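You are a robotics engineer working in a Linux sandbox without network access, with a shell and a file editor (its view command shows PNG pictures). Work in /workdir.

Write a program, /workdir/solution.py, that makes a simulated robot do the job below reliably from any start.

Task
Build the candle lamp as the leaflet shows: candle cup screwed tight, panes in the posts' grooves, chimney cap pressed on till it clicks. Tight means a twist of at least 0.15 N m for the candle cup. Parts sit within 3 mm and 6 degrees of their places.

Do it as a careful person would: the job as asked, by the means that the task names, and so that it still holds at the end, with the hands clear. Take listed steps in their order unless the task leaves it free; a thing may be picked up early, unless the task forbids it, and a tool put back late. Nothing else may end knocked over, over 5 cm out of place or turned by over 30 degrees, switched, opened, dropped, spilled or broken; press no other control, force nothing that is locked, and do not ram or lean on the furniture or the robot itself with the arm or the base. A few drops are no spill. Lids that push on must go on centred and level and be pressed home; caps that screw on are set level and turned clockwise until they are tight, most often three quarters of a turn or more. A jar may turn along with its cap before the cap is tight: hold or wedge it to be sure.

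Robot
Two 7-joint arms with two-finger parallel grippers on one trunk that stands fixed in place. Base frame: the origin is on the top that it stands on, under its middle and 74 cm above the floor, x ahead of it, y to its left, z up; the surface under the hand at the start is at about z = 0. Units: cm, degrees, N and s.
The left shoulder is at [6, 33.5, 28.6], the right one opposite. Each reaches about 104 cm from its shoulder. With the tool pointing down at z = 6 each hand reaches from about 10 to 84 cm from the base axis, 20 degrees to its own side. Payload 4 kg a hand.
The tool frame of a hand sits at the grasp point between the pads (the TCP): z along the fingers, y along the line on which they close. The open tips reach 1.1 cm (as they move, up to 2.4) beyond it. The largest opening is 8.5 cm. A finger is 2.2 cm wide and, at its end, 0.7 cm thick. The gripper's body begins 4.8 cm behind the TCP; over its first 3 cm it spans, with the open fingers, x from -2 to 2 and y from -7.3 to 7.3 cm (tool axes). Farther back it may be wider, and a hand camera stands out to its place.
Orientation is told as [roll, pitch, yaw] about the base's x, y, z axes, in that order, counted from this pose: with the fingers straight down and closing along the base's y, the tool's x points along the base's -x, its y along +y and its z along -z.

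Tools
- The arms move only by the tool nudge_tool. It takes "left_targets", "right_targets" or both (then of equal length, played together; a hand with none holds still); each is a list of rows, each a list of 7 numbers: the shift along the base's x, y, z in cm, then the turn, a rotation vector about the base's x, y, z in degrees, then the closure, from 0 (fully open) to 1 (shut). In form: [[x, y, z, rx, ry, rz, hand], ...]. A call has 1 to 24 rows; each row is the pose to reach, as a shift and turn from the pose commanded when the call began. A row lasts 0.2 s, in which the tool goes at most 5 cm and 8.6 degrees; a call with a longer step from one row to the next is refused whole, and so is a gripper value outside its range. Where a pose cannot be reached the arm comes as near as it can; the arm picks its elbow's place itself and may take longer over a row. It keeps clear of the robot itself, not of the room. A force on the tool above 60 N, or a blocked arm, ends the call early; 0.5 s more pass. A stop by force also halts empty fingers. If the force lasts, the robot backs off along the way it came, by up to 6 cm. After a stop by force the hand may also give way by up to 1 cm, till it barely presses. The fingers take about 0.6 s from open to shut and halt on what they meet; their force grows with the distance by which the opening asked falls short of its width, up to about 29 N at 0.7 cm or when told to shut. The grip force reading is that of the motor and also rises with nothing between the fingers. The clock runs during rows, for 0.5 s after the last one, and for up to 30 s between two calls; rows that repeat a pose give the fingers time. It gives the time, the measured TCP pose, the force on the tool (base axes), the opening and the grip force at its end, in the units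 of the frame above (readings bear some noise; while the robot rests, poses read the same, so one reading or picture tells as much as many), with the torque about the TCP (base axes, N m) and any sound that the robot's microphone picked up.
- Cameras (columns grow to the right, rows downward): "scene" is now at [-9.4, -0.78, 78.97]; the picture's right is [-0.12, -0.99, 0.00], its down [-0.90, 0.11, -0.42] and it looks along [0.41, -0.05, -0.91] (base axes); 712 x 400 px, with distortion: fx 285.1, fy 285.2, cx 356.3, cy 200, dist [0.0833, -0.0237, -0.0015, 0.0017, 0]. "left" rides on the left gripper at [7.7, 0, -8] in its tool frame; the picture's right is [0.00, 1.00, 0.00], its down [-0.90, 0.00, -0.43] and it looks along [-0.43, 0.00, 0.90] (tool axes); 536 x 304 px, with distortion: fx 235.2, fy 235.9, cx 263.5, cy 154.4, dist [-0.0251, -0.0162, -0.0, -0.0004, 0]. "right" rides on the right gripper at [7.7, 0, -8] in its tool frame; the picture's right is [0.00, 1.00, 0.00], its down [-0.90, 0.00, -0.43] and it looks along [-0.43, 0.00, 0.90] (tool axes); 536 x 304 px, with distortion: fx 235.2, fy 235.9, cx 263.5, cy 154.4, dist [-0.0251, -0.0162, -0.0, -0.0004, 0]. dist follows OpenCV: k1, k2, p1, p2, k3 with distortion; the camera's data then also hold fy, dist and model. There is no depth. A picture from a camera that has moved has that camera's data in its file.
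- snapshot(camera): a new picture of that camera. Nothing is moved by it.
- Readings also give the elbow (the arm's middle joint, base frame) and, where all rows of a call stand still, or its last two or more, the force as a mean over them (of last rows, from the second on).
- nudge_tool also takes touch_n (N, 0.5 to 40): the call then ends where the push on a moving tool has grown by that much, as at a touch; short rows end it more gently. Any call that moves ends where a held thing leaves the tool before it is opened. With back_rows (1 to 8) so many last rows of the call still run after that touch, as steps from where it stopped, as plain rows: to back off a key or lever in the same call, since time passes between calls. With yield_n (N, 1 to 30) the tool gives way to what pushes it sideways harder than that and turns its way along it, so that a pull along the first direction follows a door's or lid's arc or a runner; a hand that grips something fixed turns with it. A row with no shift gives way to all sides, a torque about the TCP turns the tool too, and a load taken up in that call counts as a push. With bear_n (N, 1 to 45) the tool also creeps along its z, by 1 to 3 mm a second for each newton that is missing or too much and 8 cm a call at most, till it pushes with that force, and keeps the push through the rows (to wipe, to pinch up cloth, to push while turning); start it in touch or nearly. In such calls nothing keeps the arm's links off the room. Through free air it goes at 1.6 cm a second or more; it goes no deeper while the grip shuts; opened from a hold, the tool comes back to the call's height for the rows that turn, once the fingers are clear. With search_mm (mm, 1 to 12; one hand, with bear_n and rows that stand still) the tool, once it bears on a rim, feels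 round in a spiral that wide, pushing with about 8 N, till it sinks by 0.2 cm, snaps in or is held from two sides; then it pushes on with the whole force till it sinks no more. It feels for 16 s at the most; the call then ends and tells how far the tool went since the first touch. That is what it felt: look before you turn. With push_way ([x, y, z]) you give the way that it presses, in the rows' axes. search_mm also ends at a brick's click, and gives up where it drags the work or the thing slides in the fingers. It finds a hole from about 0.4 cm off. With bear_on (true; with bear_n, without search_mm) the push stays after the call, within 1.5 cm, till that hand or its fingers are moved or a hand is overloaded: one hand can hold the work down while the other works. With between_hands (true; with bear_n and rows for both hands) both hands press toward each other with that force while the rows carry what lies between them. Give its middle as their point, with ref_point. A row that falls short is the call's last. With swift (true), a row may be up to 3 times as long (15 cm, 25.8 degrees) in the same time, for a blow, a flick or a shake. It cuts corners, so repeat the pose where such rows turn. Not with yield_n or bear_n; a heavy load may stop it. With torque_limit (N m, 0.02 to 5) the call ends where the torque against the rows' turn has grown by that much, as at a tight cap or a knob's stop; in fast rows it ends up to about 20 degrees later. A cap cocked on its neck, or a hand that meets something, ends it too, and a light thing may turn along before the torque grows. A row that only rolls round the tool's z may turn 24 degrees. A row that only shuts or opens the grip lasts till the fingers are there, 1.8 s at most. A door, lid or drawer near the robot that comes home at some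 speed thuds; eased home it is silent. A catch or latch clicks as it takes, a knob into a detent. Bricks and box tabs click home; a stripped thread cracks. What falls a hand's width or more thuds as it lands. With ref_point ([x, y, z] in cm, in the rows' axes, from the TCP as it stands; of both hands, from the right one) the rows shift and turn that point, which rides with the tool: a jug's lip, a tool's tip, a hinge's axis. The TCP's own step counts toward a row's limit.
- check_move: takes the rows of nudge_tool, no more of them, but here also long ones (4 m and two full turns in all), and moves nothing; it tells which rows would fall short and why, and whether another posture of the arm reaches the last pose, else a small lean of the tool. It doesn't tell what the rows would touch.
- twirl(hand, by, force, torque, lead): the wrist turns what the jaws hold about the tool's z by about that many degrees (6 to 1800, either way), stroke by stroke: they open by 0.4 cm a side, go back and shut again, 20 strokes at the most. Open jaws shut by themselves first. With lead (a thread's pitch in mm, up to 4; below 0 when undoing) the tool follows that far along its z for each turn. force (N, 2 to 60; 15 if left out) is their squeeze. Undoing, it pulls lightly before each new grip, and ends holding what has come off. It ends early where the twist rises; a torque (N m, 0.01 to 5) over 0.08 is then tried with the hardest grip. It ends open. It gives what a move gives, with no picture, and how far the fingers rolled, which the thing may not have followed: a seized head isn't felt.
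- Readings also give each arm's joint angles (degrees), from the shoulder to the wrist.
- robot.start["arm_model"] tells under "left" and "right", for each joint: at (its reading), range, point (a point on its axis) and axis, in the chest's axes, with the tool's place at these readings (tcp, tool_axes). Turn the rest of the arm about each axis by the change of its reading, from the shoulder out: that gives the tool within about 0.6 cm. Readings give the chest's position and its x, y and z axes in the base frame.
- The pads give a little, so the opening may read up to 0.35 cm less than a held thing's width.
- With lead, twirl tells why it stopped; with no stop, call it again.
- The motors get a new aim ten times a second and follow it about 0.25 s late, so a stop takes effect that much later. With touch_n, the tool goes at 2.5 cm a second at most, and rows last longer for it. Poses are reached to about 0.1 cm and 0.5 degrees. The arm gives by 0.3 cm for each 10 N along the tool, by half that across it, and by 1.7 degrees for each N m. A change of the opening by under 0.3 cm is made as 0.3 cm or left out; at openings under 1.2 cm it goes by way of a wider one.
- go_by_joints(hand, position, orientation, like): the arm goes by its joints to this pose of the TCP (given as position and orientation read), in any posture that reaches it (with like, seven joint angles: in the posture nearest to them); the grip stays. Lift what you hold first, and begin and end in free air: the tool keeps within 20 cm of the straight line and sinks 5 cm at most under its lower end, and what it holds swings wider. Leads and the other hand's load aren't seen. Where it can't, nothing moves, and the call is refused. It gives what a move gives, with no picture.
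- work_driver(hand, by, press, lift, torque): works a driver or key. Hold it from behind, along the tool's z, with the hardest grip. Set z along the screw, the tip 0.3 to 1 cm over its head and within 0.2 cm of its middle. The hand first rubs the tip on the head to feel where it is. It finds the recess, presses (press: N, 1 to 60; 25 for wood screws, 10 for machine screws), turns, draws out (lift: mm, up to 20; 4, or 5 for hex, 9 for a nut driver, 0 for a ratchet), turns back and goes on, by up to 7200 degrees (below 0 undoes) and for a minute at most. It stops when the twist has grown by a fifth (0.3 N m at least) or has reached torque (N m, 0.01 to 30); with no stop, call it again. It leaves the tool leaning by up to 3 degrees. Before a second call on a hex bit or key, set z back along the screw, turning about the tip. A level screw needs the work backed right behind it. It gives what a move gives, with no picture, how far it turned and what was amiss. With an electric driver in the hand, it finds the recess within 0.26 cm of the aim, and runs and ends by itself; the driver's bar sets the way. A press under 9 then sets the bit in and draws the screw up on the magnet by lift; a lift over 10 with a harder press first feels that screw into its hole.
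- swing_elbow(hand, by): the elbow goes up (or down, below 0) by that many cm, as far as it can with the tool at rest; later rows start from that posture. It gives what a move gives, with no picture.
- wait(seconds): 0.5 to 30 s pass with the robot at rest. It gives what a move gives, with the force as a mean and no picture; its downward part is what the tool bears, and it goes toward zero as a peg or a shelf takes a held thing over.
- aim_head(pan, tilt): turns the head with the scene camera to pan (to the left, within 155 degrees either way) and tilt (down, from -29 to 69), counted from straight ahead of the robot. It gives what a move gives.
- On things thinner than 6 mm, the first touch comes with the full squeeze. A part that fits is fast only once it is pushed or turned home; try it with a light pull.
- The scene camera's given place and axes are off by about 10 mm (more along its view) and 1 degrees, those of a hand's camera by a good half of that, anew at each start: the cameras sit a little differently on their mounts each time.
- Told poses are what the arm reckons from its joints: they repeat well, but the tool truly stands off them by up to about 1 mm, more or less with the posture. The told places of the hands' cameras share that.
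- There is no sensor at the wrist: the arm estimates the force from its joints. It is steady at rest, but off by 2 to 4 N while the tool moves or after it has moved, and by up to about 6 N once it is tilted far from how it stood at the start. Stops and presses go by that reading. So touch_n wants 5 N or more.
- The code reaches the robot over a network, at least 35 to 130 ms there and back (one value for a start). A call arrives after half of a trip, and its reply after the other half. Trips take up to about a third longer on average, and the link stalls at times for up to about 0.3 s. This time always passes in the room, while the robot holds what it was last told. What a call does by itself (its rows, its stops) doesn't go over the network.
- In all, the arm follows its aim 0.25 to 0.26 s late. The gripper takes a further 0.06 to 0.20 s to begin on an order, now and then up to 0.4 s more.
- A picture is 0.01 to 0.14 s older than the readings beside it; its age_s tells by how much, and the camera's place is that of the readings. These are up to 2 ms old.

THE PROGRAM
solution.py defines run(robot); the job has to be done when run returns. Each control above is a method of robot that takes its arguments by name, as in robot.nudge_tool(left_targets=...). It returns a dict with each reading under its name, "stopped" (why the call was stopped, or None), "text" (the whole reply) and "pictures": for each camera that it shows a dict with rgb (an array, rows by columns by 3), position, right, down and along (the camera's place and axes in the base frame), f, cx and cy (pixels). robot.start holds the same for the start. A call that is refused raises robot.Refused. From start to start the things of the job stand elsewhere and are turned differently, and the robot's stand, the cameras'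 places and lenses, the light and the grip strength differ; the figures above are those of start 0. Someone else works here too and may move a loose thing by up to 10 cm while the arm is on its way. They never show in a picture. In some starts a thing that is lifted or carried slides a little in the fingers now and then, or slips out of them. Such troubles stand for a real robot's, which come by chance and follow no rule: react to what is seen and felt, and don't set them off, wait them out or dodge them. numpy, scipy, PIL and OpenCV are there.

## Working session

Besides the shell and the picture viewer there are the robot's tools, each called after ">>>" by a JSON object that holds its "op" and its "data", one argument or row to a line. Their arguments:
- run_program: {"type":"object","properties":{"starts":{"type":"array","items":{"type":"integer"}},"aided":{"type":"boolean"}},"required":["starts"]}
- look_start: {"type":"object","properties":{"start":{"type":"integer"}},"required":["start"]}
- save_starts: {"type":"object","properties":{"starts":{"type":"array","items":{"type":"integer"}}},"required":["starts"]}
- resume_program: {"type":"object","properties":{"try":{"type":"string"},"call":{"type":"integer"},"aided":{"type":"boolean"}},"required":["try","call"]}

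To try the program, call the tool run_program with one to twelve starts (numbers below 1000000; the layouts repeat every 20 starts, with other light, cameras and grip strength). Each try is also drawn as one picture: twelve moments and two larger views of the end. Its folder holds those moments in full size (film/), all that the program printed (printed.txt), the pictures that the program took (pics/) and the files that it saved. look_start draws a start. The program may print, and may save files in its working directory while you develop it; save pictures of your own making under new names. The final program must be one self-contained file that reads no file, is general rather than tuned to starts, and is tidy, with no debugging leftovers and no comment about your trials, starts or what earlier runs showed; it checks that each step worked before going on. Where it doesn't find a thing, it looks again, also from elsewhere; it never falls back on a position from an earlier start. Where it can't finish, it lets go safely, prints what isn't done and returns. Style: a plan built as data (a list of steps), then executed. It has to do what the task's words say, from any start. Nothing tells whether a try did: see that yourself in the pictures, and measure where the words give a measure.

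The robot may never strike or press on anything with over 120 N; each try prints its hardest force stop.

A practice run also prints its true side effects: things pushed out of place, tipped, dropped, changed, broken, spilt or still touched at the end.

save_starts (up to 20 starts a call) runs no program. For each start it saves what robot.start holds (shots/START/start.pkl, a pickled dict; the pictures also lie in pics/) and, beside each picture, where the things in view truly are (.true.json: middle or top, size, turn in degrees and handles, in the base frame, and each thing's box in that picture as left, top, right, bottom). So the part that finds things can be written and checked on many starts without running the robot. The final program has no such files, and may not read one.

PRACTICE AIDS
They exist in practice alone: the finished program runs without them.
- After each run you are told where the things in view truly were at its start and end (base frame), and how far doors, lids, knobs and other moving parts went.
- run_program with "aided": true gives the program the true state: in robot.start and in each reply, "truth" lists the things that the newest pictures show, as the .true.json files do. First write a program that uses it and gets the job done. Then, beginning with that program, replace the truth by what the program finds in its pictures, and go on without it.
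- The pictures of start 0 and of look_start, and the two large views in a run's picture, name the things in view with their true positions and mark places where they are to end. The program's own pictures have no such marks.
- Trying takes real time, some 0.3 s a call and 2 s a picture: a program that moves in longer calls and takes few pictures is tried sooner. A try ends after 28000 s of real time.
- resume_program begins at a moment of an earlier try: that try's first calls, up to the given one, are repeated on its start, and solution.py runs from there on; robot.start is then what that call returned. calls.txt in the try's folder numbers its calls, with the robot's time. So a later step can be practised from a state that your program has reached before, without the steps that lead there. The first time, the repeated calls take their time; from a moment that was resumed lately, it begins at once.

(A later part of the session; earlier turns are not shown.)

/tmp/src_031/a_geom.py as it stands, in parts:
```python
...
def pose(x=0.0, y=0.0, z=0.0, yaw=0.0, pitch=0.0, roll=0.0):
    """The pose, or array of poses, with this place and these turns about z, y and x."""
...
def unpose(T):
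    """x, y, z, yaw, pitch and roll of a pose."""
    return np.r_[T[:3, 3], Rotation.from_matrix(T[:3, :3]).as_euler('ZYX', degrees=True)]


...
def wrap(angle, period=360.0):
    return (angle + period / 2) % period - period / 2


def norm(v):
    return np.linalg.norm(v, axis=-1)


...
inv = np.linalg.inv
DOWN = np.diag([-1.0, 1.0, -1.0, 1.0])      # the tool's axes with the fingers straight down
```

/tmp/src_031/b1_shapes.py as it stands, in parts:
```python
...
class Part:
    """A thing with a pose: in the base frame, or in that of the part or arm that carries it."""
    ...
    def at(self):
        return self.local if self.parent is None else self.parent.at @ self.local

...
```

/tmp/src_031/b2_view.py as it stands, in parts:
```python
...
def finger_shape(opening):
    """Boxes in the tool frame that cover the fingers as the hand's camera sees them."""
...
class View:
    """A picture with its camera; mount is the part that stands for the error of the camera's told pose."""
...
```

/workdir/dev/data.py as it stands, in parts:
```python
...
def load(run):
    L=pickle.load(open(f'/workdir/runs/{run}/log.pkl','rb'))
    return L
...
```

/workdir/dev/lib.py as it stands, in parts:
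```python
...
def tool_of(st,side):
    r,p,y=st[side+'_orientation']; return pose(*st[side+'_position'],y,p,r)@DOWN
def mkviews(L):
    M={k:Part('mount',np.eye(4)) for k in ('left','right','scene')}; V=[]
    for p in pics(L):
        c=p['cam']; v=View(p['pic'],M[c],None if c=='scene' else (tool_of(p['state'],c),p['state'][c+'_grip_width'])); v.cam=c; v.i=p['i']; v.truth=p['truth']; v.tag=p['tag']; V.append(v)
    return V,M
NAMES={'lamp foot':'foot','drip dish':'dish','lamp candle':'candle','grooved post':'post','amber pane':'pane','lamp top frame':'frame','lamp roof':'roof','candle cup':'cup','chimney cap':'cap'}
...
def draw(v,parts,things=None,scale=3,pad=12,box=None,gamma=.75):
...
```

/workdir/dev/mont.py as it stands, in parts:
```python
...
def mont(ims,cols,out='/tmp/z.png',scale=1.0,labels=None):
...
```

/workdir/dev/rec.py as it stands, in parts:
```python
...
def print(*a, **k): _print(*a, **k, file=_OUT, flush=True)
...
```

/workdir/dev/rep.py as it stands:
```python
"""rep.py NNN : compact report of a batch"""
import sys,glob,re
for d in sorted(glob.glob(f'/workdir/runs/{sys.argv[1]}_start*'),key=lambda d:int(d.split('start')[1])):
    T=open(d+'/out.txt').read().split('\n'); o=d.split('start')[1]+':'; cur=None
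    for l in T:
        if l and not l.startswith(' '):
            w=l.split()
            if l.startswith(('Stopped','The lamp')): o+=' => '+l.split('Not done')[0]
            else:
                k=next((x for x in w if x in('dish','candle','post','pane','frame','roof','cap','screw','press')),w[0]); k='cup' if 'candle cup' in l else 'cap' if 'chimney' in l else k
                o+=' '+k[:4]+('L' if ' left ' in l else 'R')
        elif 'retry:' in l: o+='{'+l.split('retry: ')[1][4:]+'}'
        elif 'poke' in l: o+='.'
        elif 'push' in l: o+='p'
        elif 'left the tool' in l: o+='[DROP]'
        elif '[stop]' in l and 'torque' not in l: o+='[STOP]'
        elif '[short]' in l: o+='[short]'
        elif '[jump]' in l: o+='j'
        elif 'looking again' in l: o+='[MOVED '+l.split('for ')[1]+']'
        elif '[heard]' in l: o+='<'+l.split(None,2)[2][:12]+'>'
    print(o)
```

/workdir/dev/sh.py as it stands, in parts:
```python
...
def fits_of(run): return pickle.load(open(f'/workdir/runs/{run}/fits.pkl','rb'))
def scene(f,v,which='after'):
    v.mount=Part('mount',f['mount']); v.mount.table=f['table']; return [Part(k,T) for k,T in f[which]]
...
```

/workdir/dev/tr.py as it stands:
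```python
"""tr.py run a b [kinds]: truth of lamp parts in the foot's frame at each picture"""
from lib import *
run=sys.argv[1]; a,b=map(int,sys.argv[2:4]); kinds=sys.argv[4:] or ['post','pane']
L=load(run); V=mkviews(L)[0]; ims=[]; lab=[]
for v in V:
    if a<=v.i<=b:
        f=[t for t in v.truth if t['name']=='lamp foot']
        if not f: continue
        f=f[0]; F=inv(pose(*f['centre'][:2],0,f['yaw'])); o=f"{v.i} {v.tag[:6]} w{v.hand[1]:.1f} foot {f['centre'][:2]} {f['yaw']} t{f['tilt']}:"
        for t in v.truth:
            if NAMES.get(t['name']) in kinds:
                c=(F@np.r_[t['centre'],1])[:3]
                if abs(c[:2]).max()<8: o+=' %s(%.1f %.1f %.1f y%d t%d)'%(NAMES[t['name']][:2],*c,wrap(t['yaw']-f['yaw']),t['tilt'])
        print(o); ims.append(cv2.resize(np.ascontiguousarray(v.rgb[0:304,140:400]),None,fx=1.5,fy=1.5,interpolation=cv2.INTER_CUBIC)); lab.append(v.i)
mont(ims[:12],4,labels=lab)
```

```bash
cd /workdir/dev && cat sh.py data.py pn.py al2.py hr.py; grep -n -A60 "pane 1" ../runs/031_start70/out.txt | head -90
```

```text
"""sh.py run tag-substring [scale] [cols] : overlays of the recorded fits (last per picture)"""
from lib import *
def fits_of(run): return pickle.load(open(f'/workdir/runs/{run}/fits.pkl','rb'))
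def scene(f,v,which='after'):
    v.mount=Part('mount',f['mount']); v.mount.table=f['table']; return [Part(k,T) for k,T in f[which]]
def true_near(v,p):
    c=carry(p.at,np.vstack(p.shape.corners)); mid=(c.max(0)+c.min(0))/2
    C=[t for t in v.truth or [] if NAMES.get(t['name'])==p.kind]
    return min(C,key=lambda t:norm(mid-t['centre'])) if C else None, mid
if __name__=='__main__':
    run,tag=sys.argv[1:3]; scale=float(sys.argv[3]) if len(sys.argv)>3 else 2; cols=int(sys.argv[4]) if len(sys.argv)>4 else 3
    L=load(run); V,M=mkviews(L); V={v.i:v for v in V}; F=[f for f in fits_of(run) if tag in f['tag'] or str(f['call']) in tag.split(',')]
    ims=[];lab=[]
    for call in sorted({f['call'] for f in F}):
        G=[f for f in F if f['call']==call]; v=V[call]; P=scene(G[-1],v); mv=sorted({i for f in G for i in f['moved']})
        ims.append(draw(v,[P[i] for i in mv],P,scale=scale,box=(130,20,400,304))); lab.append(call)
        for i in G[-1]['moved'][:1]:
            t,mid=true_near(v,P[i]); print(call,P[i].kind,round(G[-1]['share'],2),'est',mid,'tilt',tilt_of(P[i].at).round(1),'true',t and (t['centre'],t['foot_top_z'],t['yaw'],t['tilt']))
    mont(ims,cols,labels=lab)
import pickle, cv2, numpy as np, glob, json, sys
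sys.path.insert(0,'/workdir/dev')
from mont import mont
from lay import layout
def unpack(p):
    p=dict(p); p['rgb']=cv2.imdecode(p['rgb'],1); return p
def load(run):
    L=pickle.load(open(f'/workdir/runs/{run}/log.pkl','rb'))
    return L
def pics(L):
    out=[]; last=L[0]['reply']
    for i,e in enumerate(L):
        r=e['reply']
        if 'left_position' in r: last=r
        for k,p in (r.get('pictures') or {}).items():
            out.append(dict(cam=k,pic=unpack(p),state=last,truth=r.get('truth'),i=i,tag=e.get('tag')))
    return out
"""pane pokes: sequence of touch calls with heights"""
from lib import *
import glob
for d in sorted(glob.glob('/workdir/runs/02[24]_start*')):
    run=d.split('/')[-1]; L=load(run); out={}
    for i,e in enumerate(L):
        if 'pane' in e.get('tag','') and e['kind']=='nudge_tool':
            a=e['args']; side='left' if 'left_targets' in a else 'right'; r=e['reply']
            if a.get('touch_n') in (6,7,9,11) and r[side+'_grip_width']<.5:
                out.setdefault(e['tag'][:6],[]).append('%s%.2f%s'%({6:'',7:"'",9:'"',11:'P'}[a['touch_n']],r[side+'_position'][2]-11.0,'*' if r['stopped'] else ''))
    for k,v in out.items(): print(run[-7:],k,' '.join(v))
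from sh import *
ims=[];lab=[]
for run,tag,n in (('030_start53','pane 1',1),('030_start53','pane 2',1),('030_start53','pane 3',1),('030_start44','pane 2',1),('030_start53','candle in',1),('030_start44','candle in',1),('030_start57','candle in',1),('030_start48','candle in',1)):
    L=load(run); V,M=mkviews(L); V={v.i:v for v in V}; F=[f for f in fits_of(run) if tag in f['tag'] and f['free']==['pinch']]
    calls=sorted({f['call'] for f in F}); call=calls[n-1]; G=[f for f in F if f['call']==call]; v=V[call]
    f=G[0]; P=scene(f,v); k=f['moved'][0]; t,mid=true_near(v,P[k]); print(run,call,mid,t['centre'],t['tilt'])
    ims.append(draw(v,[P[k]],P,scale=3,box=(205,60,325,304))); lab.append(call)
mont(ims,4,labels=lab)
from lib import *
O=pickle.load(open('/tmp/posts.pkl','rb'))
def setup(o):
    d=o['view']; v=View.__new__(View); v.__dict__.update(d); v.mount=Part('mount',o['mount']); v.mount.table=o['table']; v.fingers=[Part('fingers',d['hand'][0],shape=finger_shape(d['hand'][1]))]
    P=[Part(k,T) for k,T in o['state']]; p=P[o['k']]; tool=Part('tool',v.hand[0]); A=v.hand[0]@o['rel']@pose(z=10.8)
    pinch=Part('pinch',inv(v.hand[0])@pose(*A[:3,3],unpose(v.hand[0]@DOWN)[3]),tool); p.parent,p.local=pinch,inv(pinch.at)@v.hand[0]@o['rel']
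    return v,P,p,pinch
def err(o,p): return ((p.at@pose(z=6.85))[:3,3]-o['truth']['centre'])@pose(yaw=unpose(o['view']['hand'][0]@DOWN)[3])[:3,:3]
def ends(w=.9,top=13.7,w2=None):
    s=Shape(0.8).block(1.8,1.8,1.1,12.6,edges='side'); s.spacing=.15
    return s.block(1.8,1.8,1.1,12.6,edges='low high').solid(ring(w,w,12.6),ring(w2 or w,w2 or w,top),edges='high side')
if __name__=='__main__':
    E=np.array([np.r_[err(o,setup(o)[2]),o['truth']['tilt']] for o in O])
    for o,e in zip(O,E):
        if abs(e[2])>.25 or e[3]>1.5: print(o['run'],o['call'],o['n'],e)
    Q=[o for o,e in zip(O,E) if abs(e[2])<.15 and e[3]<1][::6]; print(len(Q))
    for w,top,w2 in [(.9,13.7,None),(1,13.7,None),(1.05,13.7,None),(1,13.7,.9),(1,13.6,None),(1,13.5,None),(1.05,13.6,None),(1.05,13.5,None),(1.05,13.7,.9)]:
        S=[];Z=[]
        for o in Q:
            v,P,p,pinch=setup(o); S.append(fit([v],P,{pinch:[0,.03,.25,0,1,0]},parts=[Part('e',np.eye(4),p,shape=ends(w,top,w2))])); Z.append(err(o,p))
        print(w,top,w2,np.mean(S).round(3),np.mean(Z,0),np.std(Z,0),flush=True)
116:pane 1 in the grooves right 4.3 [ 33.75 -51.17  11.13 -90.06  -0.     0.98] 396.4
117-   sight pane rack 0.61 [ 0.03 -0.05 -0.02]
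118-   grip 0.29
119-   sight foot 0.68 [-0.07  0.    0.08]
120-   in hand pane 0.72 0 [-0.   -0.01 -0.  ] 0.1
121-   poke [ 0.09  0.   11.54] [ 1.8 -0.2 -1.7]
122-     aim [0. 0.] got [0.08 0.05]
123-   poke [ 0.02 -0.02  0.97] [0.3 1.5 0.9]
124-     aim [-0.06 -0.02] got [-0.05 -0.  ]
125-   sight foot 0.61 [ 0.   -0.08 -0.01]
126-   placed 0.88 [-0.    0.    0.01  0.   -0.15 -0.02]
127-pane 2 in the grooves right 0.1 [ 38.77 -51.21  11.13  90.02   0.    -1.  ] 444.4
128-   sight pane rack 0.7 [-0.08  0.02  0.07]
129-   grip 0.29
130-   sight foot 0.56 [0.01 0.07 0.41]
131-   in hand pane 0.72 0 [-0.07  0.02  0.  ] 0.1
132-   poke [-0.03  0.07  3.09] [-1.1  2.1  1.5]
133-     aim [0. 0.] got [-0.04  0.02]
134-   sight foot 0.53 [ 0.21 -0.26  2.38]
135-   placed 0.53 [ 0.    0.49  0.05  0.    0.02 -1.12]
136-pane 3 in the grooves right 1.1 [ 29.11 -51.21  11.13  89.9    0.     1.42] 475.8
137-   sight pane rack 0.52 [-0.05  0.05  0.11]
138-   grip 0.29
139-   sight foot 0.42 [-0.02  0.02 -0.38]
140-   in hand pane 0.74 0 [ 0.    0.02 -0.  ] 0.2
141-   poke [ 0.03  0.06 11.51] [ 0.1  0.  -1.9]
142-     aim [0. 0.] got [0.05 0.11]
143-   poke [0.01 0.06 0.01] [ 0.  -0.3  1. ]
144-     aim [-0.03 -0.06] got [-0.02 -0.03]
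145-   sight foot 0.29 [-0.03 -0.06 -0.09]
146-   placed 0.73 [ 0.   -0.13 -0.02  0.   -1.06 -0.59]
147-pane 4 in the grooves right 2.9 [ 23.71 -51.3   11.11  90.42 -16.    -0.69] 518.5
148-   sight pane rack 0.58 [-0.12  0.03 -0.07]
149-   grip 0.29
150-   sight foot 0.42 [-0.03  0.14 -0.15]
151-   in hand pane 0.6 0 [-0.13  0.02  0.  ] 0.1
152-   poke [ 0.02 -0.01  3.82] [ 0.4 -0.4  0. ]
153-     aim [0. 0.] got [ 0.09 -0.  ]
154-   poke [0.07 0.04 3.17] [ 0.   0.9 -0.5]
155-     aim [-0.05  0.  ] got [0.07 0.02]
156-   sight foot 0.28 [-0.15 -0.09 -1.61]
157-   sight foot 0.42 [-0.18 -0.06 -1.66]
158-   in hand pane 0.61 0 [-0.01  0.    0.  ] 0.1
159-   poke [0.03 0.02 2.49] [ 0.2  0.2 -1. ]
160-     aim [-0.05  0.  ] got [ 0.02 -0.  ]
161-   sight foot 0.25 [-0.04 -0.05 -0.32]
162-   sight foot 0.43 [-0.05 -0.04 -0.7 ]
163-   in hand pane 0.61 0 [ 0.01 -0.   -0.  ] 0.1
164-   poke [0.03 0.01 1.45] [ 0.  -0.5  3.4]
165-     aim [-0.05  0.  ] got [ 0.02 -0.01]
166-   sight foot 0.24 [0.44 0.26 1.62]
167-   sight foot 0.4 [-0.09 -0.11 -1.32]
168-   in hand pane 0.6 0 [ 0.02 -0.   -0.  ] 0.0
169-   poke [0.06 0.05 2.58] [ 1.1  1.2 -1.4]
170-     aim [0. 0.] got [0.11 0.02]
171-   sight foot 0.23 [-0.11 -0.02 -0.59]
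172-   sight foot 0.38 [-0.07  0.03 -0.54]
173-   in hand pane 0.62 0 [-0.01  0.    0.  ] 0.1
174-   poke [0.04 0.04 0.02] [-1.6  0.8  1.1]
175-     aim [0. 0.] got [0.06 0.04]
176-   sight foot 0.23 [-0.09 -0.04  0.88]
```

```bash
cd /workdir/dev && python rep.py 030; python rep.py 031; python rep.py 029
```

```text
29: dishL.p cupL. screL candL. postL. postL.. postL. postL. paneL. paneR. paneL. paneL. framL. roofR..... capL. presL<snap> => The lamp is built.
30: dishR. cupR. screR candR. postR. postR. postR. postL. paneR. paneR. paneR. paneR. framR. roofR. capR. presR<snap> => The lamp is built.
38: dishR. cupR.... screR candR. postR............. postR. postR.. postL. paneR. paneR. paneR. paneR. framR. roofR. capR. presR<snap> => The lamp is built.
41:[short]j dishR. cupR. screR candL[short]j. postL.. postL. postL. postL.. paneL. paneL. paneL. paneL. framL. roofL. capR. presR<snap> => The lamp is built.
42: dishR. cupR. screL candL. postL. postL.. postL. postL.. paneR. paneL. paneL. paneL. framL. roofL[DROP]{roof slipped out} roofL. capR. presR<snap> => The lamp is built.
44: dishR. cupR. screL candR... postL..p postL. postL. postL. paneL. paneL. paneL. paneL. framL. roofR. capR. presR<snap> => The lamp is built.
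45: dishR[DROP]{dish slipped out} dishR. cupL. screR candR. postL... postL. postR.. postR. paneL. paneL. paneL. paneL. framL. roofL. capR. presR<snap> => The lamp is built.
46: dishL{fingers miss the dish} dishL[MOVED dish]{dish has moved} dishL. cupL. screL candL. postL. postL. postL. postL. paneL. paneR. paneL. paneL. framL. roofR. capL. presL<snap> => The lamp is built.
48: dishR. cupL[DROP]{cup slipped out} cupL. screL candL. postL. postL. postL. postL. paneR. paneL. paneL. paneL. framL. roofR.p capL. presL<snap> => The lamp is built.
52: dishL. cupR. screL candR. postL. postL.. postL. postL.. paneL. paneR.. paneL. paneL. framL. roofR[DROP]{roof slipped out} roofR{fingers miss the roof} roofR[MOVED roof]{roof has moved} roofR. capL.. presL<snap> => The lamp is built.
53: dishR. cupR. screR candR... postR. postR. postR. postR. paneR...............................{pane does not go in} paneR. paneR. paneR. paneR. framR. roofR. capR. presR<snap> => The lamp is built.
57: dishL. cupL. screL candL. postL. postL. postL. postL. paneL. paneL. paneR. paneL. framL. roofR. capR. presR<snap> => The lamp is built.
60: dishL. cupL. screL candL. postL. postL... postL.... postL..... paneR.. paneL. paneR. paneR. framL. roofR{fingers miss the roof} roofR[MOVED roof]{roof has moved} roofL. capR. presR<snap> => The lamp is built.
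63: dishL. cupL. screL candR... postL. postL. postL. postL. paneL. paneR. paneR. paneL.. framL. roofL. capL. presL<snap> => The lamp is built.
67: dishL{fingers miss the dish} dishL[MOVED dish]{dish has moved} dishL. cupL. screL candR. postL.. postL.. postL. postL. paneL. paneR. paneR. paneR. framL. roofR. capR..p presR<snap> => The lamp is built.
69: dishL. cupL. screL candL. postL. postL... postL.... postL... paneL. paneR. paneL. paneL. framL[DROP]{frame slipped out} framL.p roofR. capL.. presL<snap> => The lamp is built.
70: dishR. cupR. screR candR. postR. postR. postR. postL. paneR.. paneR. paneR.. paneR......[MOVED foot]. framR[MOVED foot]{ot find the foot again} framR[MOVED foot]{ot find the foot again} framR[MOVED foot]{ot find the foot again} framR[MOVED foot]{ot find the foot again} framR[MOVED foot]{ot find the foot again} framR[MOVED foot]{ot find the foot again} framR[MOVED foot]{ot find the foot again} => Stopped: cannot find the foot again. 
71: dishR. cupR. screR candR. postR.. postR.p postR.. postR.. paneR. paneR. paneR. paneR..............................{pane does not go in} paneR........... framR............[MOVED foot]{ot find the foot again} framR.........p{frame does not look seated} framR[MOVED foot]{frame has moved} framR. roofR[MOVED foot]{ot find the foot again} roofR[MOVED foot]{ot find the foot again} roofR[MOVED foot]{ot find the foot again} roofR[MOVED roof]{ot find the roof again} roofR[MOVED roof]{ot find the roof again} roofR[MOVED roof]{ot find the roof again} roofR[MOVED roof]{ot find the roof again} => Stopped: cannot find the roof again. 
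74: dishL. cupR. screL candL. postL... postL. postL. postL. paneL. paneL. paneL. paneL. framL. roofL. capR. presR<snap> => The lamp is built.
75:j dishR.. cupR. screL candL... postL... postL..... postL. postL... paneL. paneL. paneL. paneL.. framL. roofL. capL. presL<snap> => The lamp is built.
76:[short]j dishL[DROP]{dish slipped out} dishL. cupL. screL candL... postL. postL. postL. postL.. paneL. paneL. paneR[short][short]............................{right arm does not get through} paneR{fingers miss the pane} paneR{fingers miss the pane} paneR{fingers miss the pane} paneR{fingers miss the pane} paneR{fingers miss the pane} paneR{fingers miss the pane} => Stopped: the fingers miss the pane. 
77: dishL. cupL. screL candL. postL. postL.. postL. postL. paneL. paneL. paneR. paneL. framL. roofR. capR.... presR<snap> => The lamp is built.
78: dishR. cupR. screR candR... postR... postR. postR. postL. paneR. paneR.. paneR. paneR. framR. roofR. capR. presR<snap> => The lamp is built.
79: dishL. cupL. screL candL. postL.. postL. postL. postL. paneL. paneL. paneL. paneL. framL. roofL. capL. presL<snap> => The lamp is built.
23: dishL.{dish does not look seated} dishL. cupL. screL candR. postL... postL.... postL. postL. paneL. paneL. paneR. paneR. framL. roofL. capL. presL<snap> => The lamp is built.
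27: dishL. cupL. screL candR.. postL. postL.. postL.. postL. paneR. paneR. paneR.. paneL. framL. roofR. capR. presR<snap> => The lamp is built.
29: dishL. cupL. screL candL. postL........................{post does not go in} postL.....................................................{post does not go in} postR{fingers miss the post} postR{fingers miss the post} postR{fingers miss the post} postR{fingers miss the post} postR{fingers miss the post} => Stopped: the fingers miss the post. 
30: dishR. cupR. screR candR... postR. postR........................................................{post does not go in} postR{fingers miss the post} postR{fingers miss the post} postR{fingers miss the post} postR{fingers miss the post} postR{fingers miss the post} postR{fingers miss the post} => Stopped: the fingers miss the post. 
31: dishR. cupR. screR candR. postR. postR. postR. postR. paneR. paneR. paneR. paneR. framR. roofR. capR... presR<snap> => The lamp is built.
35:j[short]j dishR. cupR. screL candL. postL.p postL. postL. postL. paneL. paneL... paneL. paneL. framL. roofL. capL. presL<snap> => The lamp is built.
38: dishR. cupR. screR candR.. postR. postR. postR. postL.............................p{post does not go in} postL. paneR. paneR. paneR. paneR. framR. roofR. capR.... presR<snap> => The lamp is built.
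39: dishL. cupL. screL candL. postL. postL. postL. postL. paneL. paneL. paneL.. paneL. framL. roofL. capL. presL<snap> => The lamp is built.
```

```bash
cd /workdir/dev && cat > pq.py <<'EOF'
"""collect all pictures with a held pane, with the grip as taken, and the approach picture"""
from sh import *
out=[]
def vd(v): return dict(rgb=v.rgb,hand=v.hand,lens=v.lens,bend=v.bend,told=v.told)
for d in sorted(sum((glob.glob(f'/workdir/runs/{r}_start*') for r in sys.argv[1:]),[])):
    run=d.split('/')[-1]
    try: L=load(run); F=fits_of(run)
    except Exception: continue
    V={v.i:v for v in mkviews(L)[0]}; rel=None; n=0; app=None
    for call in sorted({f['call'] for f in F if f['tag'].startswith('pane')}):
        G=[f for f in F if f['call']==call]; v=V[call]
        if abs(v.hand[1]-.3)>.12:
            rel=None
            if G[0]['free']==['pane rack']: app=dict(call=call,view=vd(v),state=G[-1]['after'],before=G[0]['before'],truth=v.truth)
            continue
        P=scene(G[0],v,'before')
        if rel is None:
            k=min((i for i,p in enumerate(P) if p.kind=='pane'),key=lambda i:norm((P[i].at@pose(z=9.4))[:3,3]-v.hand[0][:3,3])); rel=inv(v.hand[0])@P[k].at; n=0
        n+=1
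        if n>8 or G[0]['free']==['level']: continue
        mid=(v.hand[0]@rel@pose(z=5.65))[:3,3]; t=[t for t in v.truth or [] if NAMES.get(t['name'])=='pane']; t=min(t,key=lambda t:norm(mid-t['centre'])) if t else None
        if t is None or norm(mid-t['centre'])>4.5: continue
        side=v.cam; j=call+1; K=[]; cur=None
        while j<len(L) and L[j]['kind']!='snapshot' and abs(L[j]['reply'][side+'_grip_width']-v.hand[1])<.3:
            a=L[j]['args']
            if a.get('touch_n') in (6,7,9): cur=tool_of(L[j]['reply'],side)
            elif cur is not None and a.get(side+'_targets') and a[side+'_targets'][-1][2]>.3: K.append(cur); cur=None
            j+=1
        if cur is not None: K.append(cur)
        peek=any(f['free']==['pinch'] for f in G)
        foot=[t for t in v.truth if t['name']=='lamp foot']
        out.append(dict(pokes=K,peek=peek,run=run,call=call,side=side,tag=G[0]['tag'],view=vd(v),state=G[-1]['after'],k=k,rel=rel,mount=G[0]['mount'],table=G[0]['table'],truth=t,foot=foot and foot[0],all=v.truth,n=n,app=app))
pickle.dump(out,open('/tmp/panes.pkl','wb')); print(len(out))
EOF
python pq.py 024 026 027 028 029 030 031; python - <<'EOF'
import pickle
O=pickle.load(open('/tmp/panes.pkl','rb')); print(O[0]['truth'],O[0]['foot'])
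EOF
```

```text
361
{'name': 'amber pane', 'centre': [28.0, -13.8, 19.2], 'size': [7.1, 0.3, 11.3], 'yaw': -157.0, 'tilt': 0, 'foot_top_z': [13.6, 24.9]} {'name': 'lamp foot', 'centre': [26.2, -10.0, 1.7], 'size': [11.4, 11.4, 3.3], 'yaw': -67.0, 'tilt': 0, 'foot_top_z': [0.0, 3.3]}
```

```bash
cd /workdir/dev && cat > pr.py <<'EOF'
from lib import *
O=pickle.load(open('/tmp/panes.pkl','rb'))
def view_of(d,o):
    v=View.__new__(View); v.__dict__.update(d); v.mount=Part('mount',o['mount']); v.mount.table=o['table']; v.fingers=[Part('fingers',d['hand'][0],shape=finger_shape(d['hand'][1]))]; return v
def setup(o):
    v=view_of(o['view'],o)
    P=[Part(k,T) for k,T in o['state']]; p=P[o['k']]; tool=Part('tool',v.hand[0]); A=v.hand[0]@o['rel']@pose(z=9.4)
    pinch=Part('pinch',inv(v.hand[0])@pose(*A[:3,3],unpose(v.hand[0]@DOWN)[3]),tool); p.parent,p.local=pinch,inv(pinch.at)@v.hand[0]@o['rel']
    return v,P,p,pinch
def Rof(o): return pose(yaw=unpose(o['view']['hand'][0]@DOWN)[3])[:3,:3]
def err(o,p): return ((p.at@pose(z=5.65))[:3,3]-o['truth']['centre'])@Rof(o)
def ferr(o,P):
    f=[p for p in P if p.kind=='foot'][0]
    return np.r_[((f.at[:3,3]-[*o['foot']['centre'][:2],0])@Rof(o))[:2],wrap(unpose(f.at)[3]-o['foot']['yaw'],90)] if o['foot'] else np.full(3,np.nan)
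def lean(o): return unpose(o['view']['hand'][0]@DOWN)[4]
if __name__=='__main__':
    E=[]
    for o in O:
        if o['n']==1:
            v,P,p,pinch=setup(o); e=err(o,p); f=ferr(o,P); E.append(np.r_[e,f])
            if abs(e[0]-f[0])>.13 or abs(e[1]-f[1])>.13 or abs(e[2])>.2 or o['truth']['tilt']>1 or len(o['pokes'])>1: print(o['run'],o['call'],o['tag'][:6],o['side'][0],'lean %3.0f'%lean(o),e,'tilt',o['truth']['tilt'],'foot',f,'pokes',[round((K@o['rel'])[2,3]-2,2) for K in o['pokes']])
    E=np.array(E); print(len(E),np.nanmean(E,0),np.nanstd(E,0),np.nanstd(E[:,:2]-E[:,3:5],0))
EOF
python pr.py
```

```text
024_start27 357 pane 1 r lean -17 [-3.54  0.05  1.44] tilt 46 foot [-1.62  1.21 15.07] pokes [np.float64(-0.11)]
029_start23 305 pane 4 r lean   1 [ 0.2  -0.01 -0.  ] tilt 1 foot [-0.03 -0.1   0.09] pokes [np.float64(0.42)]
029_start27 259 pane 3 r lean   0 [-0.11 -0.02  0.37] tilt 0 foot [-0.04  0.01  0.09] pokes [np.float64(11.9), np.float64(0.41)]
029_start27 278 pane 4 l lean  -0 [-0.02 -0.07 -0.05] tilt 0 foot [ 0.11 -0.03 -0.13] pokes [np.float64(-0.0)]
029_start35 273 pane 1 l lean  -0 [ 0.07 -0.03  0.03] tilt 0 foot [-0.07 -0.06  0.11] pokes [np.float64(0.01)]
029_start35 290 pane 2 l lean  -0 [0.01 0.04 0.04] tilt 0 foot [-0.02  0.03  0.19] pokes [np.float64(11.46), np.float64(11.56), np.float64(-0.01)]
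029_start38 417 pane 4 r lean -16 [0.09 0.02 0.11] tilt 0 foot [-0.09  0.02 -0.21] pokes [np.float64(0.04)]
029_start39 253 pane 3 l lean   0 [ 0.02 -0.06  0.01] tilt 0 foot [-0.06 -0.11 -0.18] pokes [np.float64(11.51), np.float64(-0.01)]
030_start29 267 pane 4 l lean   0 [ 0.11 -0.04  0.22] tilt 0 foot [ 0.08 -0.1  -0.05] pokes [np.float64(0.24)]
030_start30 240 pane 3 r lean   0 [ 0.09 -0.04  0.04] tilt 0 foot [-0.06 -0.11 -0.29] pokes [np.float64(-0.01)]
030_start30 258 pane 4 r lean  -8 [ 0.03 -0.02  0.01] tilt 0 foot [-0.1   0.05 -0.45] pokes [np.float64(0.01)]
030_start38 317 pane 3 r lean  -8 [-0.03  0.    0.08] tilt 0 foot [-0.13 -0.13  0.71] pokes [np.float64(0.04)]
030_start38 336 pane 4 r lean  24 [-0.04  0.03  0.06] tilt 0 foot [-0.04  0.16  0.52] pokes [np.float64(0.01)]
030_start41 274 pane 4 l lean   0 [-0.01 -0.07 -0.06] tilt 0 foot [-0.03  0.06 -0.73] pokes [np.float64(-0.03)]
030_start52 254 pane 2 r lean   1 [-0.05 -0.03 -0.02] tilt 0 foot [ 0.01  0.04 -0.51] pokes [np.float64(11.47), np.float64(-0.0)]
030_start53 241 pane 1 r lean   0 [-0.06  0.05  2.79] tilt 1 foot [ 0.   -0.02 -0.37] pokes [np.float64(2.84), np.float64(2.83), np.float64(2.81), np.float64(2.82)]
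031_start60 239 pane 1 r lean  -8 [ 0.04  0.   -0.01] tilt 0 foot [ 0.09  0.05 -0.17] pokes [np.float64(11.5), np.float64(-0.0)]
031_start63 281 pane 4 l lean  -0 [-0.17  0.05  0.02] tilt 0 foot [-0.07  0.08  0.38] pokes [np.float64(11.49), np.float64(-0.02)]
031_start67 241 pane 1 l lean   0 [0.01 0.07 0.41] tilt 0 foot [0.01 0.06 0.41] pokes [np.float64(0.38)]
031_start69 237 pane 1 l lean   0 [-0.04  0.03 -0.03] tilt 0 foot [ 0.03 -0.12  0.16] pokes [np.float64(0.01)]
031_start69 257 pane 2 r lean   1 [-0.01  0.08  0.01] tilt 0 foot [0.14 0.03 0.19] pokes [np.float64(-0.03)]
031_start70 220 pane 1 r lean   0 [-0.04 -0.03  0.06] tilt 0 foot [ 0.14 -0.06 -0.35] pokes [np.float64(11.54), np.float64(0.98)]
031_start70 255 pane 3 r lean   0 [ 0.09 -0.03 -0.04] tilt 0 foot [ 0.18 -0.12  0.12] pokes [np.float64(11.51), np.float64(0.01)]
031_start70 274 pane 4 r lean -16 [0.25 0.01 0.02] tilt 0 foot [0.2  0.17 0.19] pokes [np.float64(3.88), np.float64(3.2)]
031_start71 251 pane 3 r lean   0 [ 0.11  0.05 -0.02] tilt 0 foot [ 0.   -0.12 -0.2 ] pokes [np.float64(-0.0)]
031_start71 269 pane 4 r lean   0 [ 0.14 -0.04  0.03] tilt 0 foot [-0.1  -0.1  -0.16] pokes [np.float64(12.59), np.float64(12.6), np.float64(12.58), np.float64(12.45)]
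031_start71 368 pane 4 r lean   0 [-1.    0.04 -0.92] tilt 24 foot [ 0.12  0.05 -0.58] pokes [np.float64(11.1), np.float64(6.91), np.float64(6.97), np.float64(7.33)]
031_start74 239 pane 2 l lean   1 [ 0.08 -0.01  1.99] tilt 0 foot [ 0.01 -0.   -0.14] pokes [np.float64(1.98)]
031_start75 311 pane 2 l lean  -0 [ 0.08  0.03 -0.02] tilt 0 foot [-0.09 -0.01 -0.56] pokes [np.float64(0.01)]
031_start75 345 pane 4 l lean   0 [ 0.06 -0.07  0.06] tilt 0 foot [-0.07 -0.03  0.45] pokes [np.float64(11.52), np.float64(0.04)]
031_start76 234 pane 1 l lean  -8 [0.09 0.01 0.23] tilt 0 foot [0.04 0.01 0.01] pokes [np.float64(0.25)]
031_start76 273 pane 3 r lean -40 [0.17 0.01 0.04] tilt 1 foot [ 0.01 -0.03  0.27] pokes [np.float64(0.78), np.float64(0.78), np.float64(0.79), np.float64(0.78)]
031_start77 211 pane 1 l lean   0 [0.1  0.01 0.26] tilt 0 foot [-0.06  0.05  0.23] pokes [np.float64(0.28)]
031_start78 263 pane 2 r lean   0 [ 0.06 -0.01  0.02] tilt 0 foot [ 0.04  0.06 -0.19] pokes [np.float64(11.51), np.float64(0.02)]
031_start79 211 pane 1 l lean   0 [0.09 0.03 0.63] tilt 0 foot [ 0.    0.02 -0.13] pokes [np.float64(0.68)]
122 [-0.01 -0.    0.06 -0.01  0.    0.08] [0.34 0.04 0.35 0.16 0.13 1.4 ] [0.22 0.12]
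```

```bash
cd /workdir/dev && cat > ps.py <<'EOF'
from pr import *
want=[a.split(':') for a in sys.argv[1:]]
ims=[];lab=[]
for run,call in want:
    o=[o for o in O if o['run'].endswith(run.split('_')[1]) and o['run'].startswith(run.split('_')[0]) and o['call']==int(call)][0]
    v,P,p,pinch=setup(o); ims.append(draw(v,[p],P,scale=3,box=(200,0,330,304))); lab.append(run+':'+call); print(run,call,err(o,p),o['truth'])
mont(ims,5,labels=lab)
EOF
python ps.py 031_70:220 031_71:269 030_53:241 031_74:239 031_76:273
```

```text
031_70 220 [-0.04 -0.03  0.06] {'name': 'amber pane', 'centre': [29.0, -40.7, 23.4], 'size': [7.1, 0.3, 11.3], 'yaw': 168.0, 'tilt': 0, 'foot_top_z': [17.8, 29.1]}
031_71 269 [ 0.14 -0.04  0.03] {'name': 'amber pane', 'centre': [32.2, -37.8, 23.4], 'size': [7.1, 0.3, 11.3], 'yaw': 80.0, 'tilt': 0, 'foot_top_z': [17.8, 29.1]}
030_53 241 [-0.06  0.05  2.79] {'name': 'amber pane', 'centre': [34.9, -41.6, 20.6], 'size': [7.1, 0.3, 11.3], 'yaw': 166.0, 'tilt': 1, 'foot_top_z': [14.9, 26.2]}
031_74 239 [ 0.08 -0.01  1.99] {'name': 'amber pane', 'centre': [35.4, 0.4, 21.5], 'size': [7.1, 0.3, 11.3], 'yaw': -97.0, 'tilt': 0, 'foot_top_z': [15.8, 27.1]}
031_76 273 [0.17 0.01 0.04] {'name': 'amber pane', 'centre': [44.3, -16.3, 11.4], 'size': [7.1, 0.3, 11.3], 'yaw': -92.0, 'tilt': 1, 'foot_top_z': [5.8, 17.1]}
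```

View /tmp/z.png

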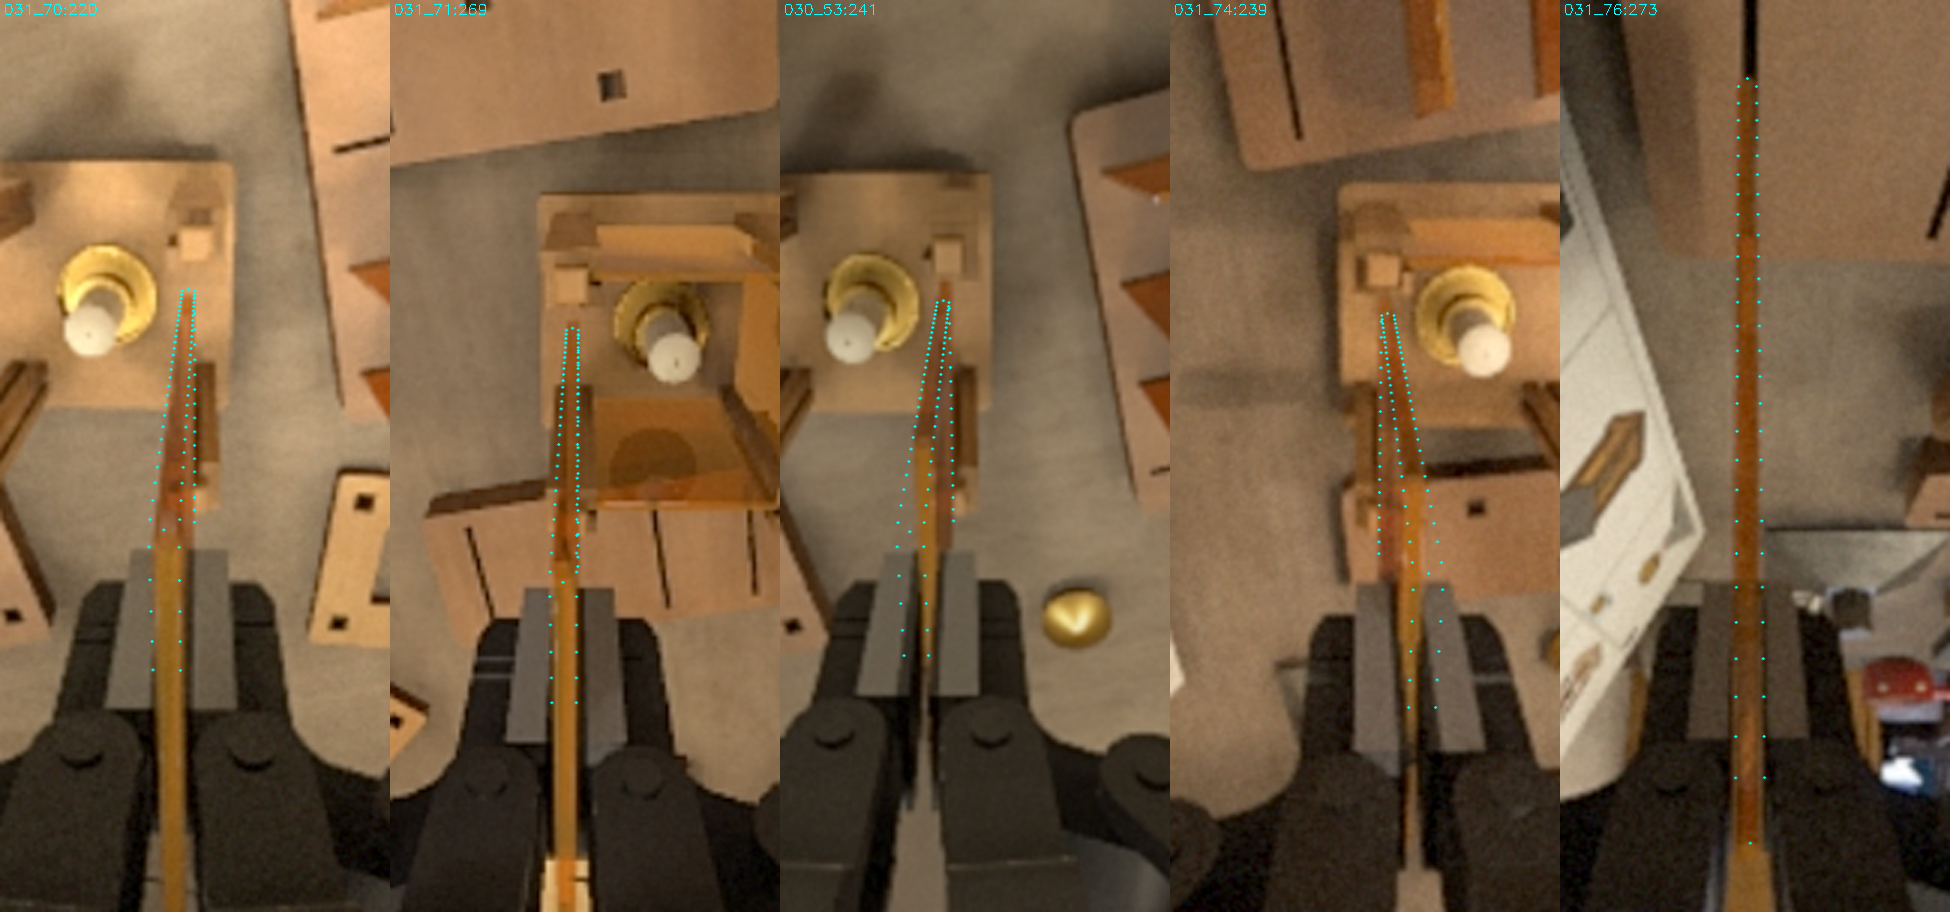

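```bash
cd /workdir/dev && python tr.py 031_start70 215 250; cat ln.py
```

```text
215 pane 1 w2.5 foot [30.0, -36.8] -102.0 t0: po(4.1 -4.1 7.8 y91 t0) po(-4.1 -4.1 7.8 y0 t0) po(-4.1 4.1 7.8 y-90 t0) po(4.1 4.1 7.8 y-180 t0)
220 pane 1 w0.3 foot [30.0, -36.8] -102.0 t0: po(4.1 -4.1 7.8 y91 t0) po(-4.1 -4.1 7.8 y0 t0) po(-4.1 4.1 7.8 y-90 t0) po(4.1 4.1 7.8 y-180 t0) pa(4.0 -0.2 23.4 y-90 t0)
229 pane 1 w0.3 foot [30.0, -36.8] -102.0 t0: po(4.1 -4.8 7.8 y90 t5) po(-4.1 -4.1 7.8 y0 t0) po(-4.1 4.1 7.8 y-90 t0) po(4.1 4.7 7.8 y179 t5) pa(4.0 -0.3 8.6 y-90 t0)
232 pane 1 w1.5 foot [30.0, -36.8] -102.0 t0: po(4.2 -4.6 7.8 y90 t5) po(-4.1 -4.1 7.8 y0 t0) po(-4.1 4.1 7.8 y-90 t0) po(4.1 4.6 7.8 y179 t5) pa(4.0 -0.3 8.6 y-90 t0)
234 pane 2 w2.5 foot [30.0, -36.8] -102.0 t0: po(4.2 -4.6 7.8 y90 t5) po(-4.1 -4.1 7.8 y0 t0) po(-4.1 4.1 7.8 y-90 t0) po(4.1 4.6 7.8 y179 t5) pa(4.0 -0.3 8.6 y-90 t0)
239 pane 2 w0.3 foot [30.0, -36.8] -102.0 t0: po(4.2 -4.6 7.8 y90 t5) po(-4.1 -4.1 7.8 y0 t0) po(-4.1 4.1 7.8 y-90 t0) po(4.1 4.6 7.8 y179 t5) pa(4.1 -0.2 8.6 y-90 t1) pa(0.1 4.0 23.5 y0 t0)
245 pane 2 w0.3 foot [30.2, -37.1] -100.0 t0: po(4.1 -4.4 7.8 y91 t3) po(-4.0 -4.2 7.8 y0 t0) po(-4.1 3.9 7.8 y-92 t1) po(4.0 5.2 7.9 y-180 t10) pa(4.0 -0.5 8.2 y-89 t3) pa(-0.2 3.7 10.7 y-2 t0)
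248 pane 2 w1.5 foot [30.2, -37.1] -100.0 t0: po(4.2 -4.5 7.8 y91 t4) po(-4.0 -4.2 7.8 y0 t0) po(-4.2 4.0 7.8 y-90 t0) po(3.9 4.9 8.0 y-180 t7) pa(4.0 -0.5 8.2 y-89 t4) pa(-0.1 3.5 7.7 y-8 t0)
250 pane 3 w2.5 foot [30.2, -37.1] -100.0 t0: po(4.2 -4.5 7.8 y91 t4) po(-4.0 -4.2 7.8 y0 t0) po(-4.2 4.0 7.8 y-90 t0) po(3.9 4.9 8.0 y-180 t7) pa(4.0 -0.5 8.2 y-89 t4) pa(-0.1 3.5 7.7 y-8 t0)
from sh import *
import glob
def lean_of(view,P,post):
    upright=post.local; ends=Part('post ends',np.eye(4),post)
    n=len(view.visible_edges(ends,P))
    if n<40: return n,None,None,None
    s0=fit([view],P,{post:[.03,.03,0,.5,.5,.5]},parts=[ends]); l0=tilt_of(post.at); post.local=upright
    s1=fit_from(pose(pitch=[-3,-6,0,0,-3,0,0],roll=[0,0,3,6,3,-3,-6]),view,P,post,[.03,.03,0,.5,1,1],parts=[ends]); l1=tilt_of(post.at); post.local=upright
    return n,round(s0,2),round(s1,2),round(l1,1)
for run in sys.argv[1:]:
    L=load(run); V,M=mkviews(L); V={v.i:v for v in V}; F=[f for f in fits_of(run) if 'pane' in f['tag']]
    for call in sorted({f['call'] for f in F}):
        G=[f for f in F if f['call']==call]; v=V[call]
        if G[0]['free']!=['foot'] or v.hand[0][2,3]>21: continue
        P=scene(G[0],v); o=f"{run[-2:]} {call} z{v.hand[0][2,3]:.0f} s{G[0]['share']:.2f}"
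        for p in P:
            if p.kind=='post':
                t,_=true_near(v,p); r=lean_of(v,P,p)
                if r[1] is not None: o+=f" | {t and t['tilt']}: {r[0]} {r[1]} {r[2]} {r[3]}"
        print(o,flush=True)
```

View /tmp/z.png

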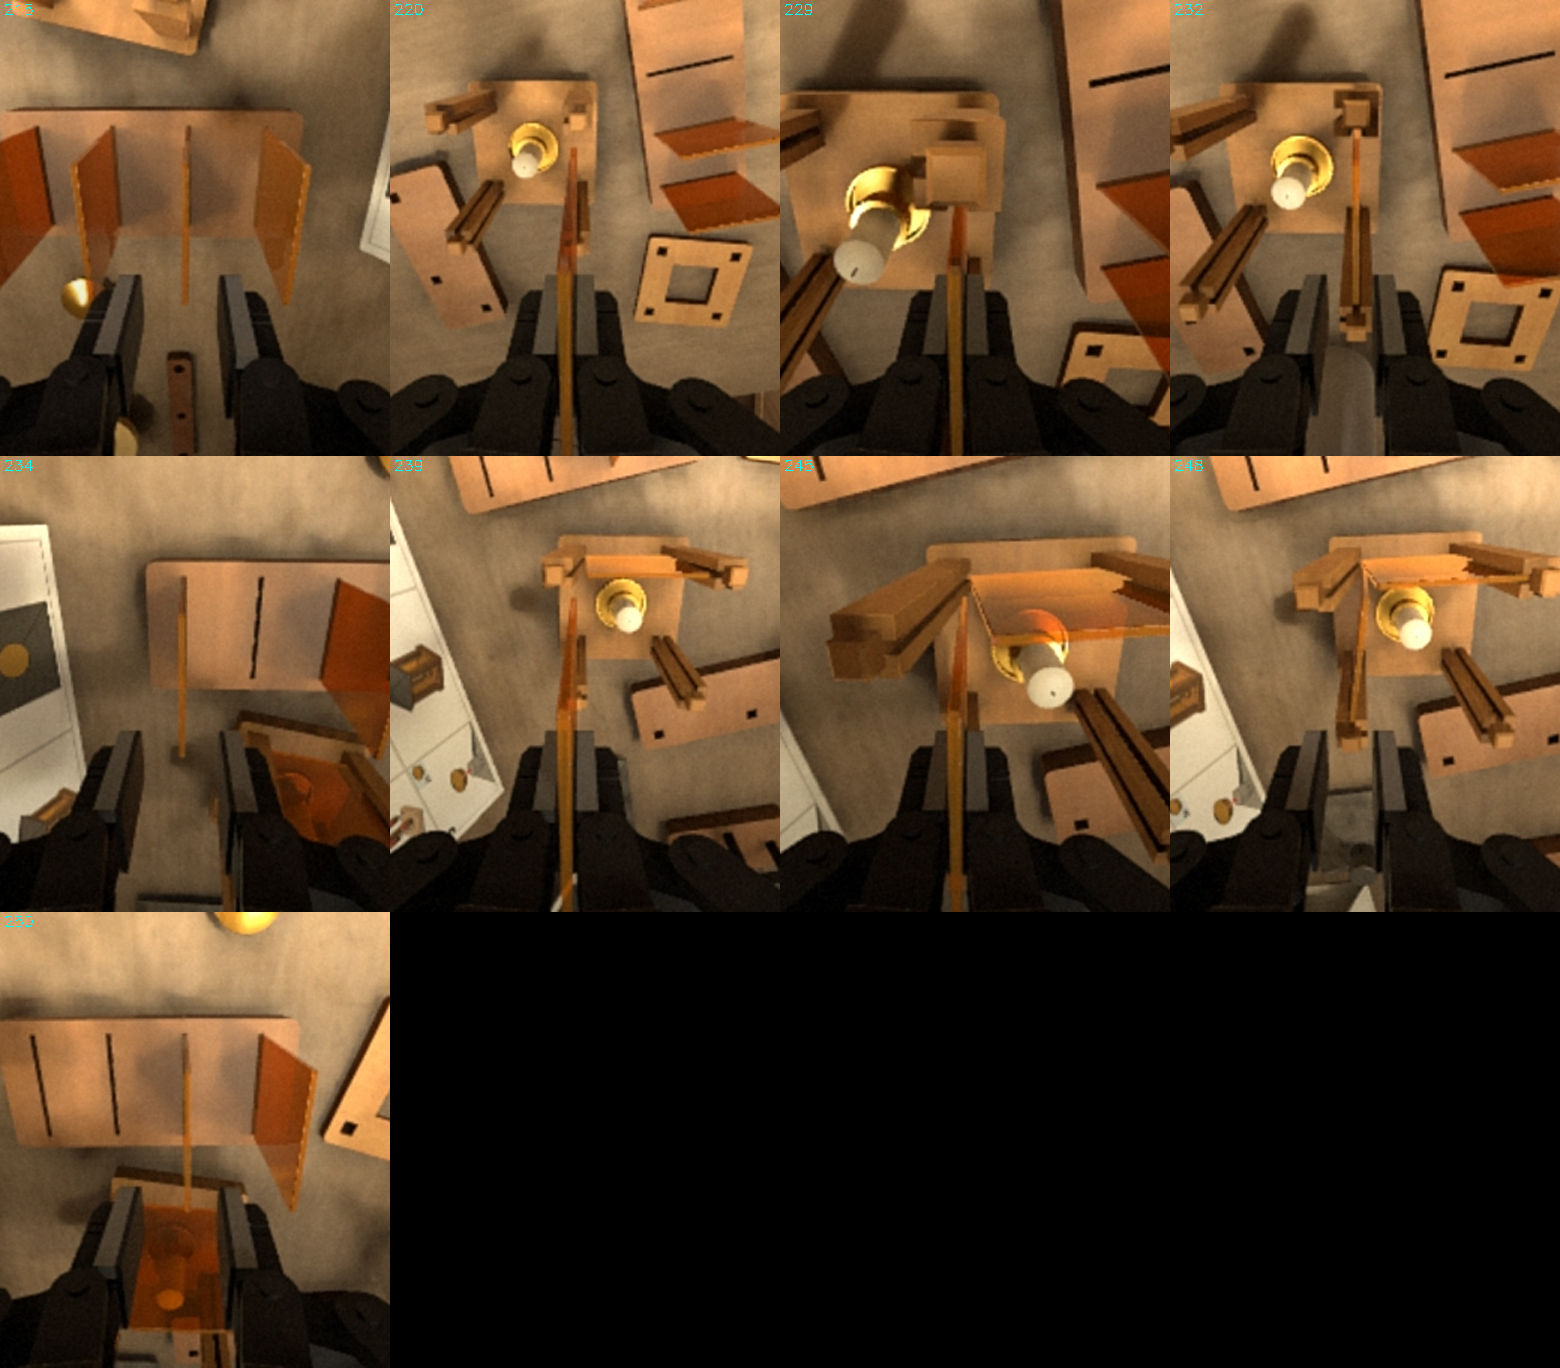

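```bash
cd /workdir/dev && cat > pt.py <<'EOF'
from pr import *
R=[]
for o in O:
    if o['n']==1 and o['peek'] and o['truth']['tilt']<2 and o['foot'] and o['app']:
        v,P,p,pinch=setup(o); e=err(o,p); f=ferr(o,P)
        if abs(f[0])>.5: continue
        a=o['app']; A=[Part(k,T) for k,T in a['state']]; q=A[o['k']]; mid=(q.at@pose(z=5.65))[:3,3]
        t=min([t for t in a['truth'] if t['name']=='amber pane'],key=lambda t:norm(mid-t['centre']))
        Ra=pose(yaw=unpose(a['view']['hand'][0]@DOWN)[3])[:3,:3]
        ea=(mid-t['centre'])@Ra
        rk=[x for x in A if x.kind=='pane rack'][0]
        names=[t['name'] for t in a['truth'] if 'rack' in t['name'] or 'stand' in t['name']]
        R.append([e[0],f[0],ea[0],((q.at-rk.at)[:3,3]@Ra)[0],e[1],f[1],ea[1],lean(o)])
R=np.array(R); print(len(R),names); print('mean',R.mean(0)); print('std',R.std(0)); print(np.corrcoef(R.T))
print('rel x',(R[:,0]-R[:,1]).mean(),(R[:,0]-R[:,1]).std(),'rel y',(R[:,4]-R[:,5]).std(), 'pick-vs-held',(R[:,0]-R[:,2]).std())
EOF
python pt.py
```

```text
120 []
mean [ 0.03  0.01  0.02  0.   -0.   -0.01 -0.01 -2.59]
std [0.07 0.07 0.07 0.04 0.04 0.07 0.08 7.53]
[[ 1.    0.43  0.77  0.19  0.05  0.04 -0.02 -0.22]
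 [ 0.43  1.    0.33  0.01  0.04  0.1   0.01 -0.11]
 [ 0.77  0.33  1.    0.22  0.01 -0.03 -0.09 -0.29]
 [ 0.19  0.01  0.22  1.    0.03  0.1   0.06  0.07]
 [ 0.05  0.04  0.01  0.03  1.    0.39  0.12  0.01]
 [ 0.04  0.1  -0.03  0.1   0.39  1.    0.18 -0.12]
 [-0.02  0.01 -0.09  0.06  0.12  0.18  1.   -0.04]
 [-0.22 -0.11 -0.29  0.07  0.01 -0.12 -0.04  1.  ]]
rel x 0.018824916219956016 0.07751087658383819 rel y 0.06537868345522826 pick-vs-held 0.05043172501228624
```

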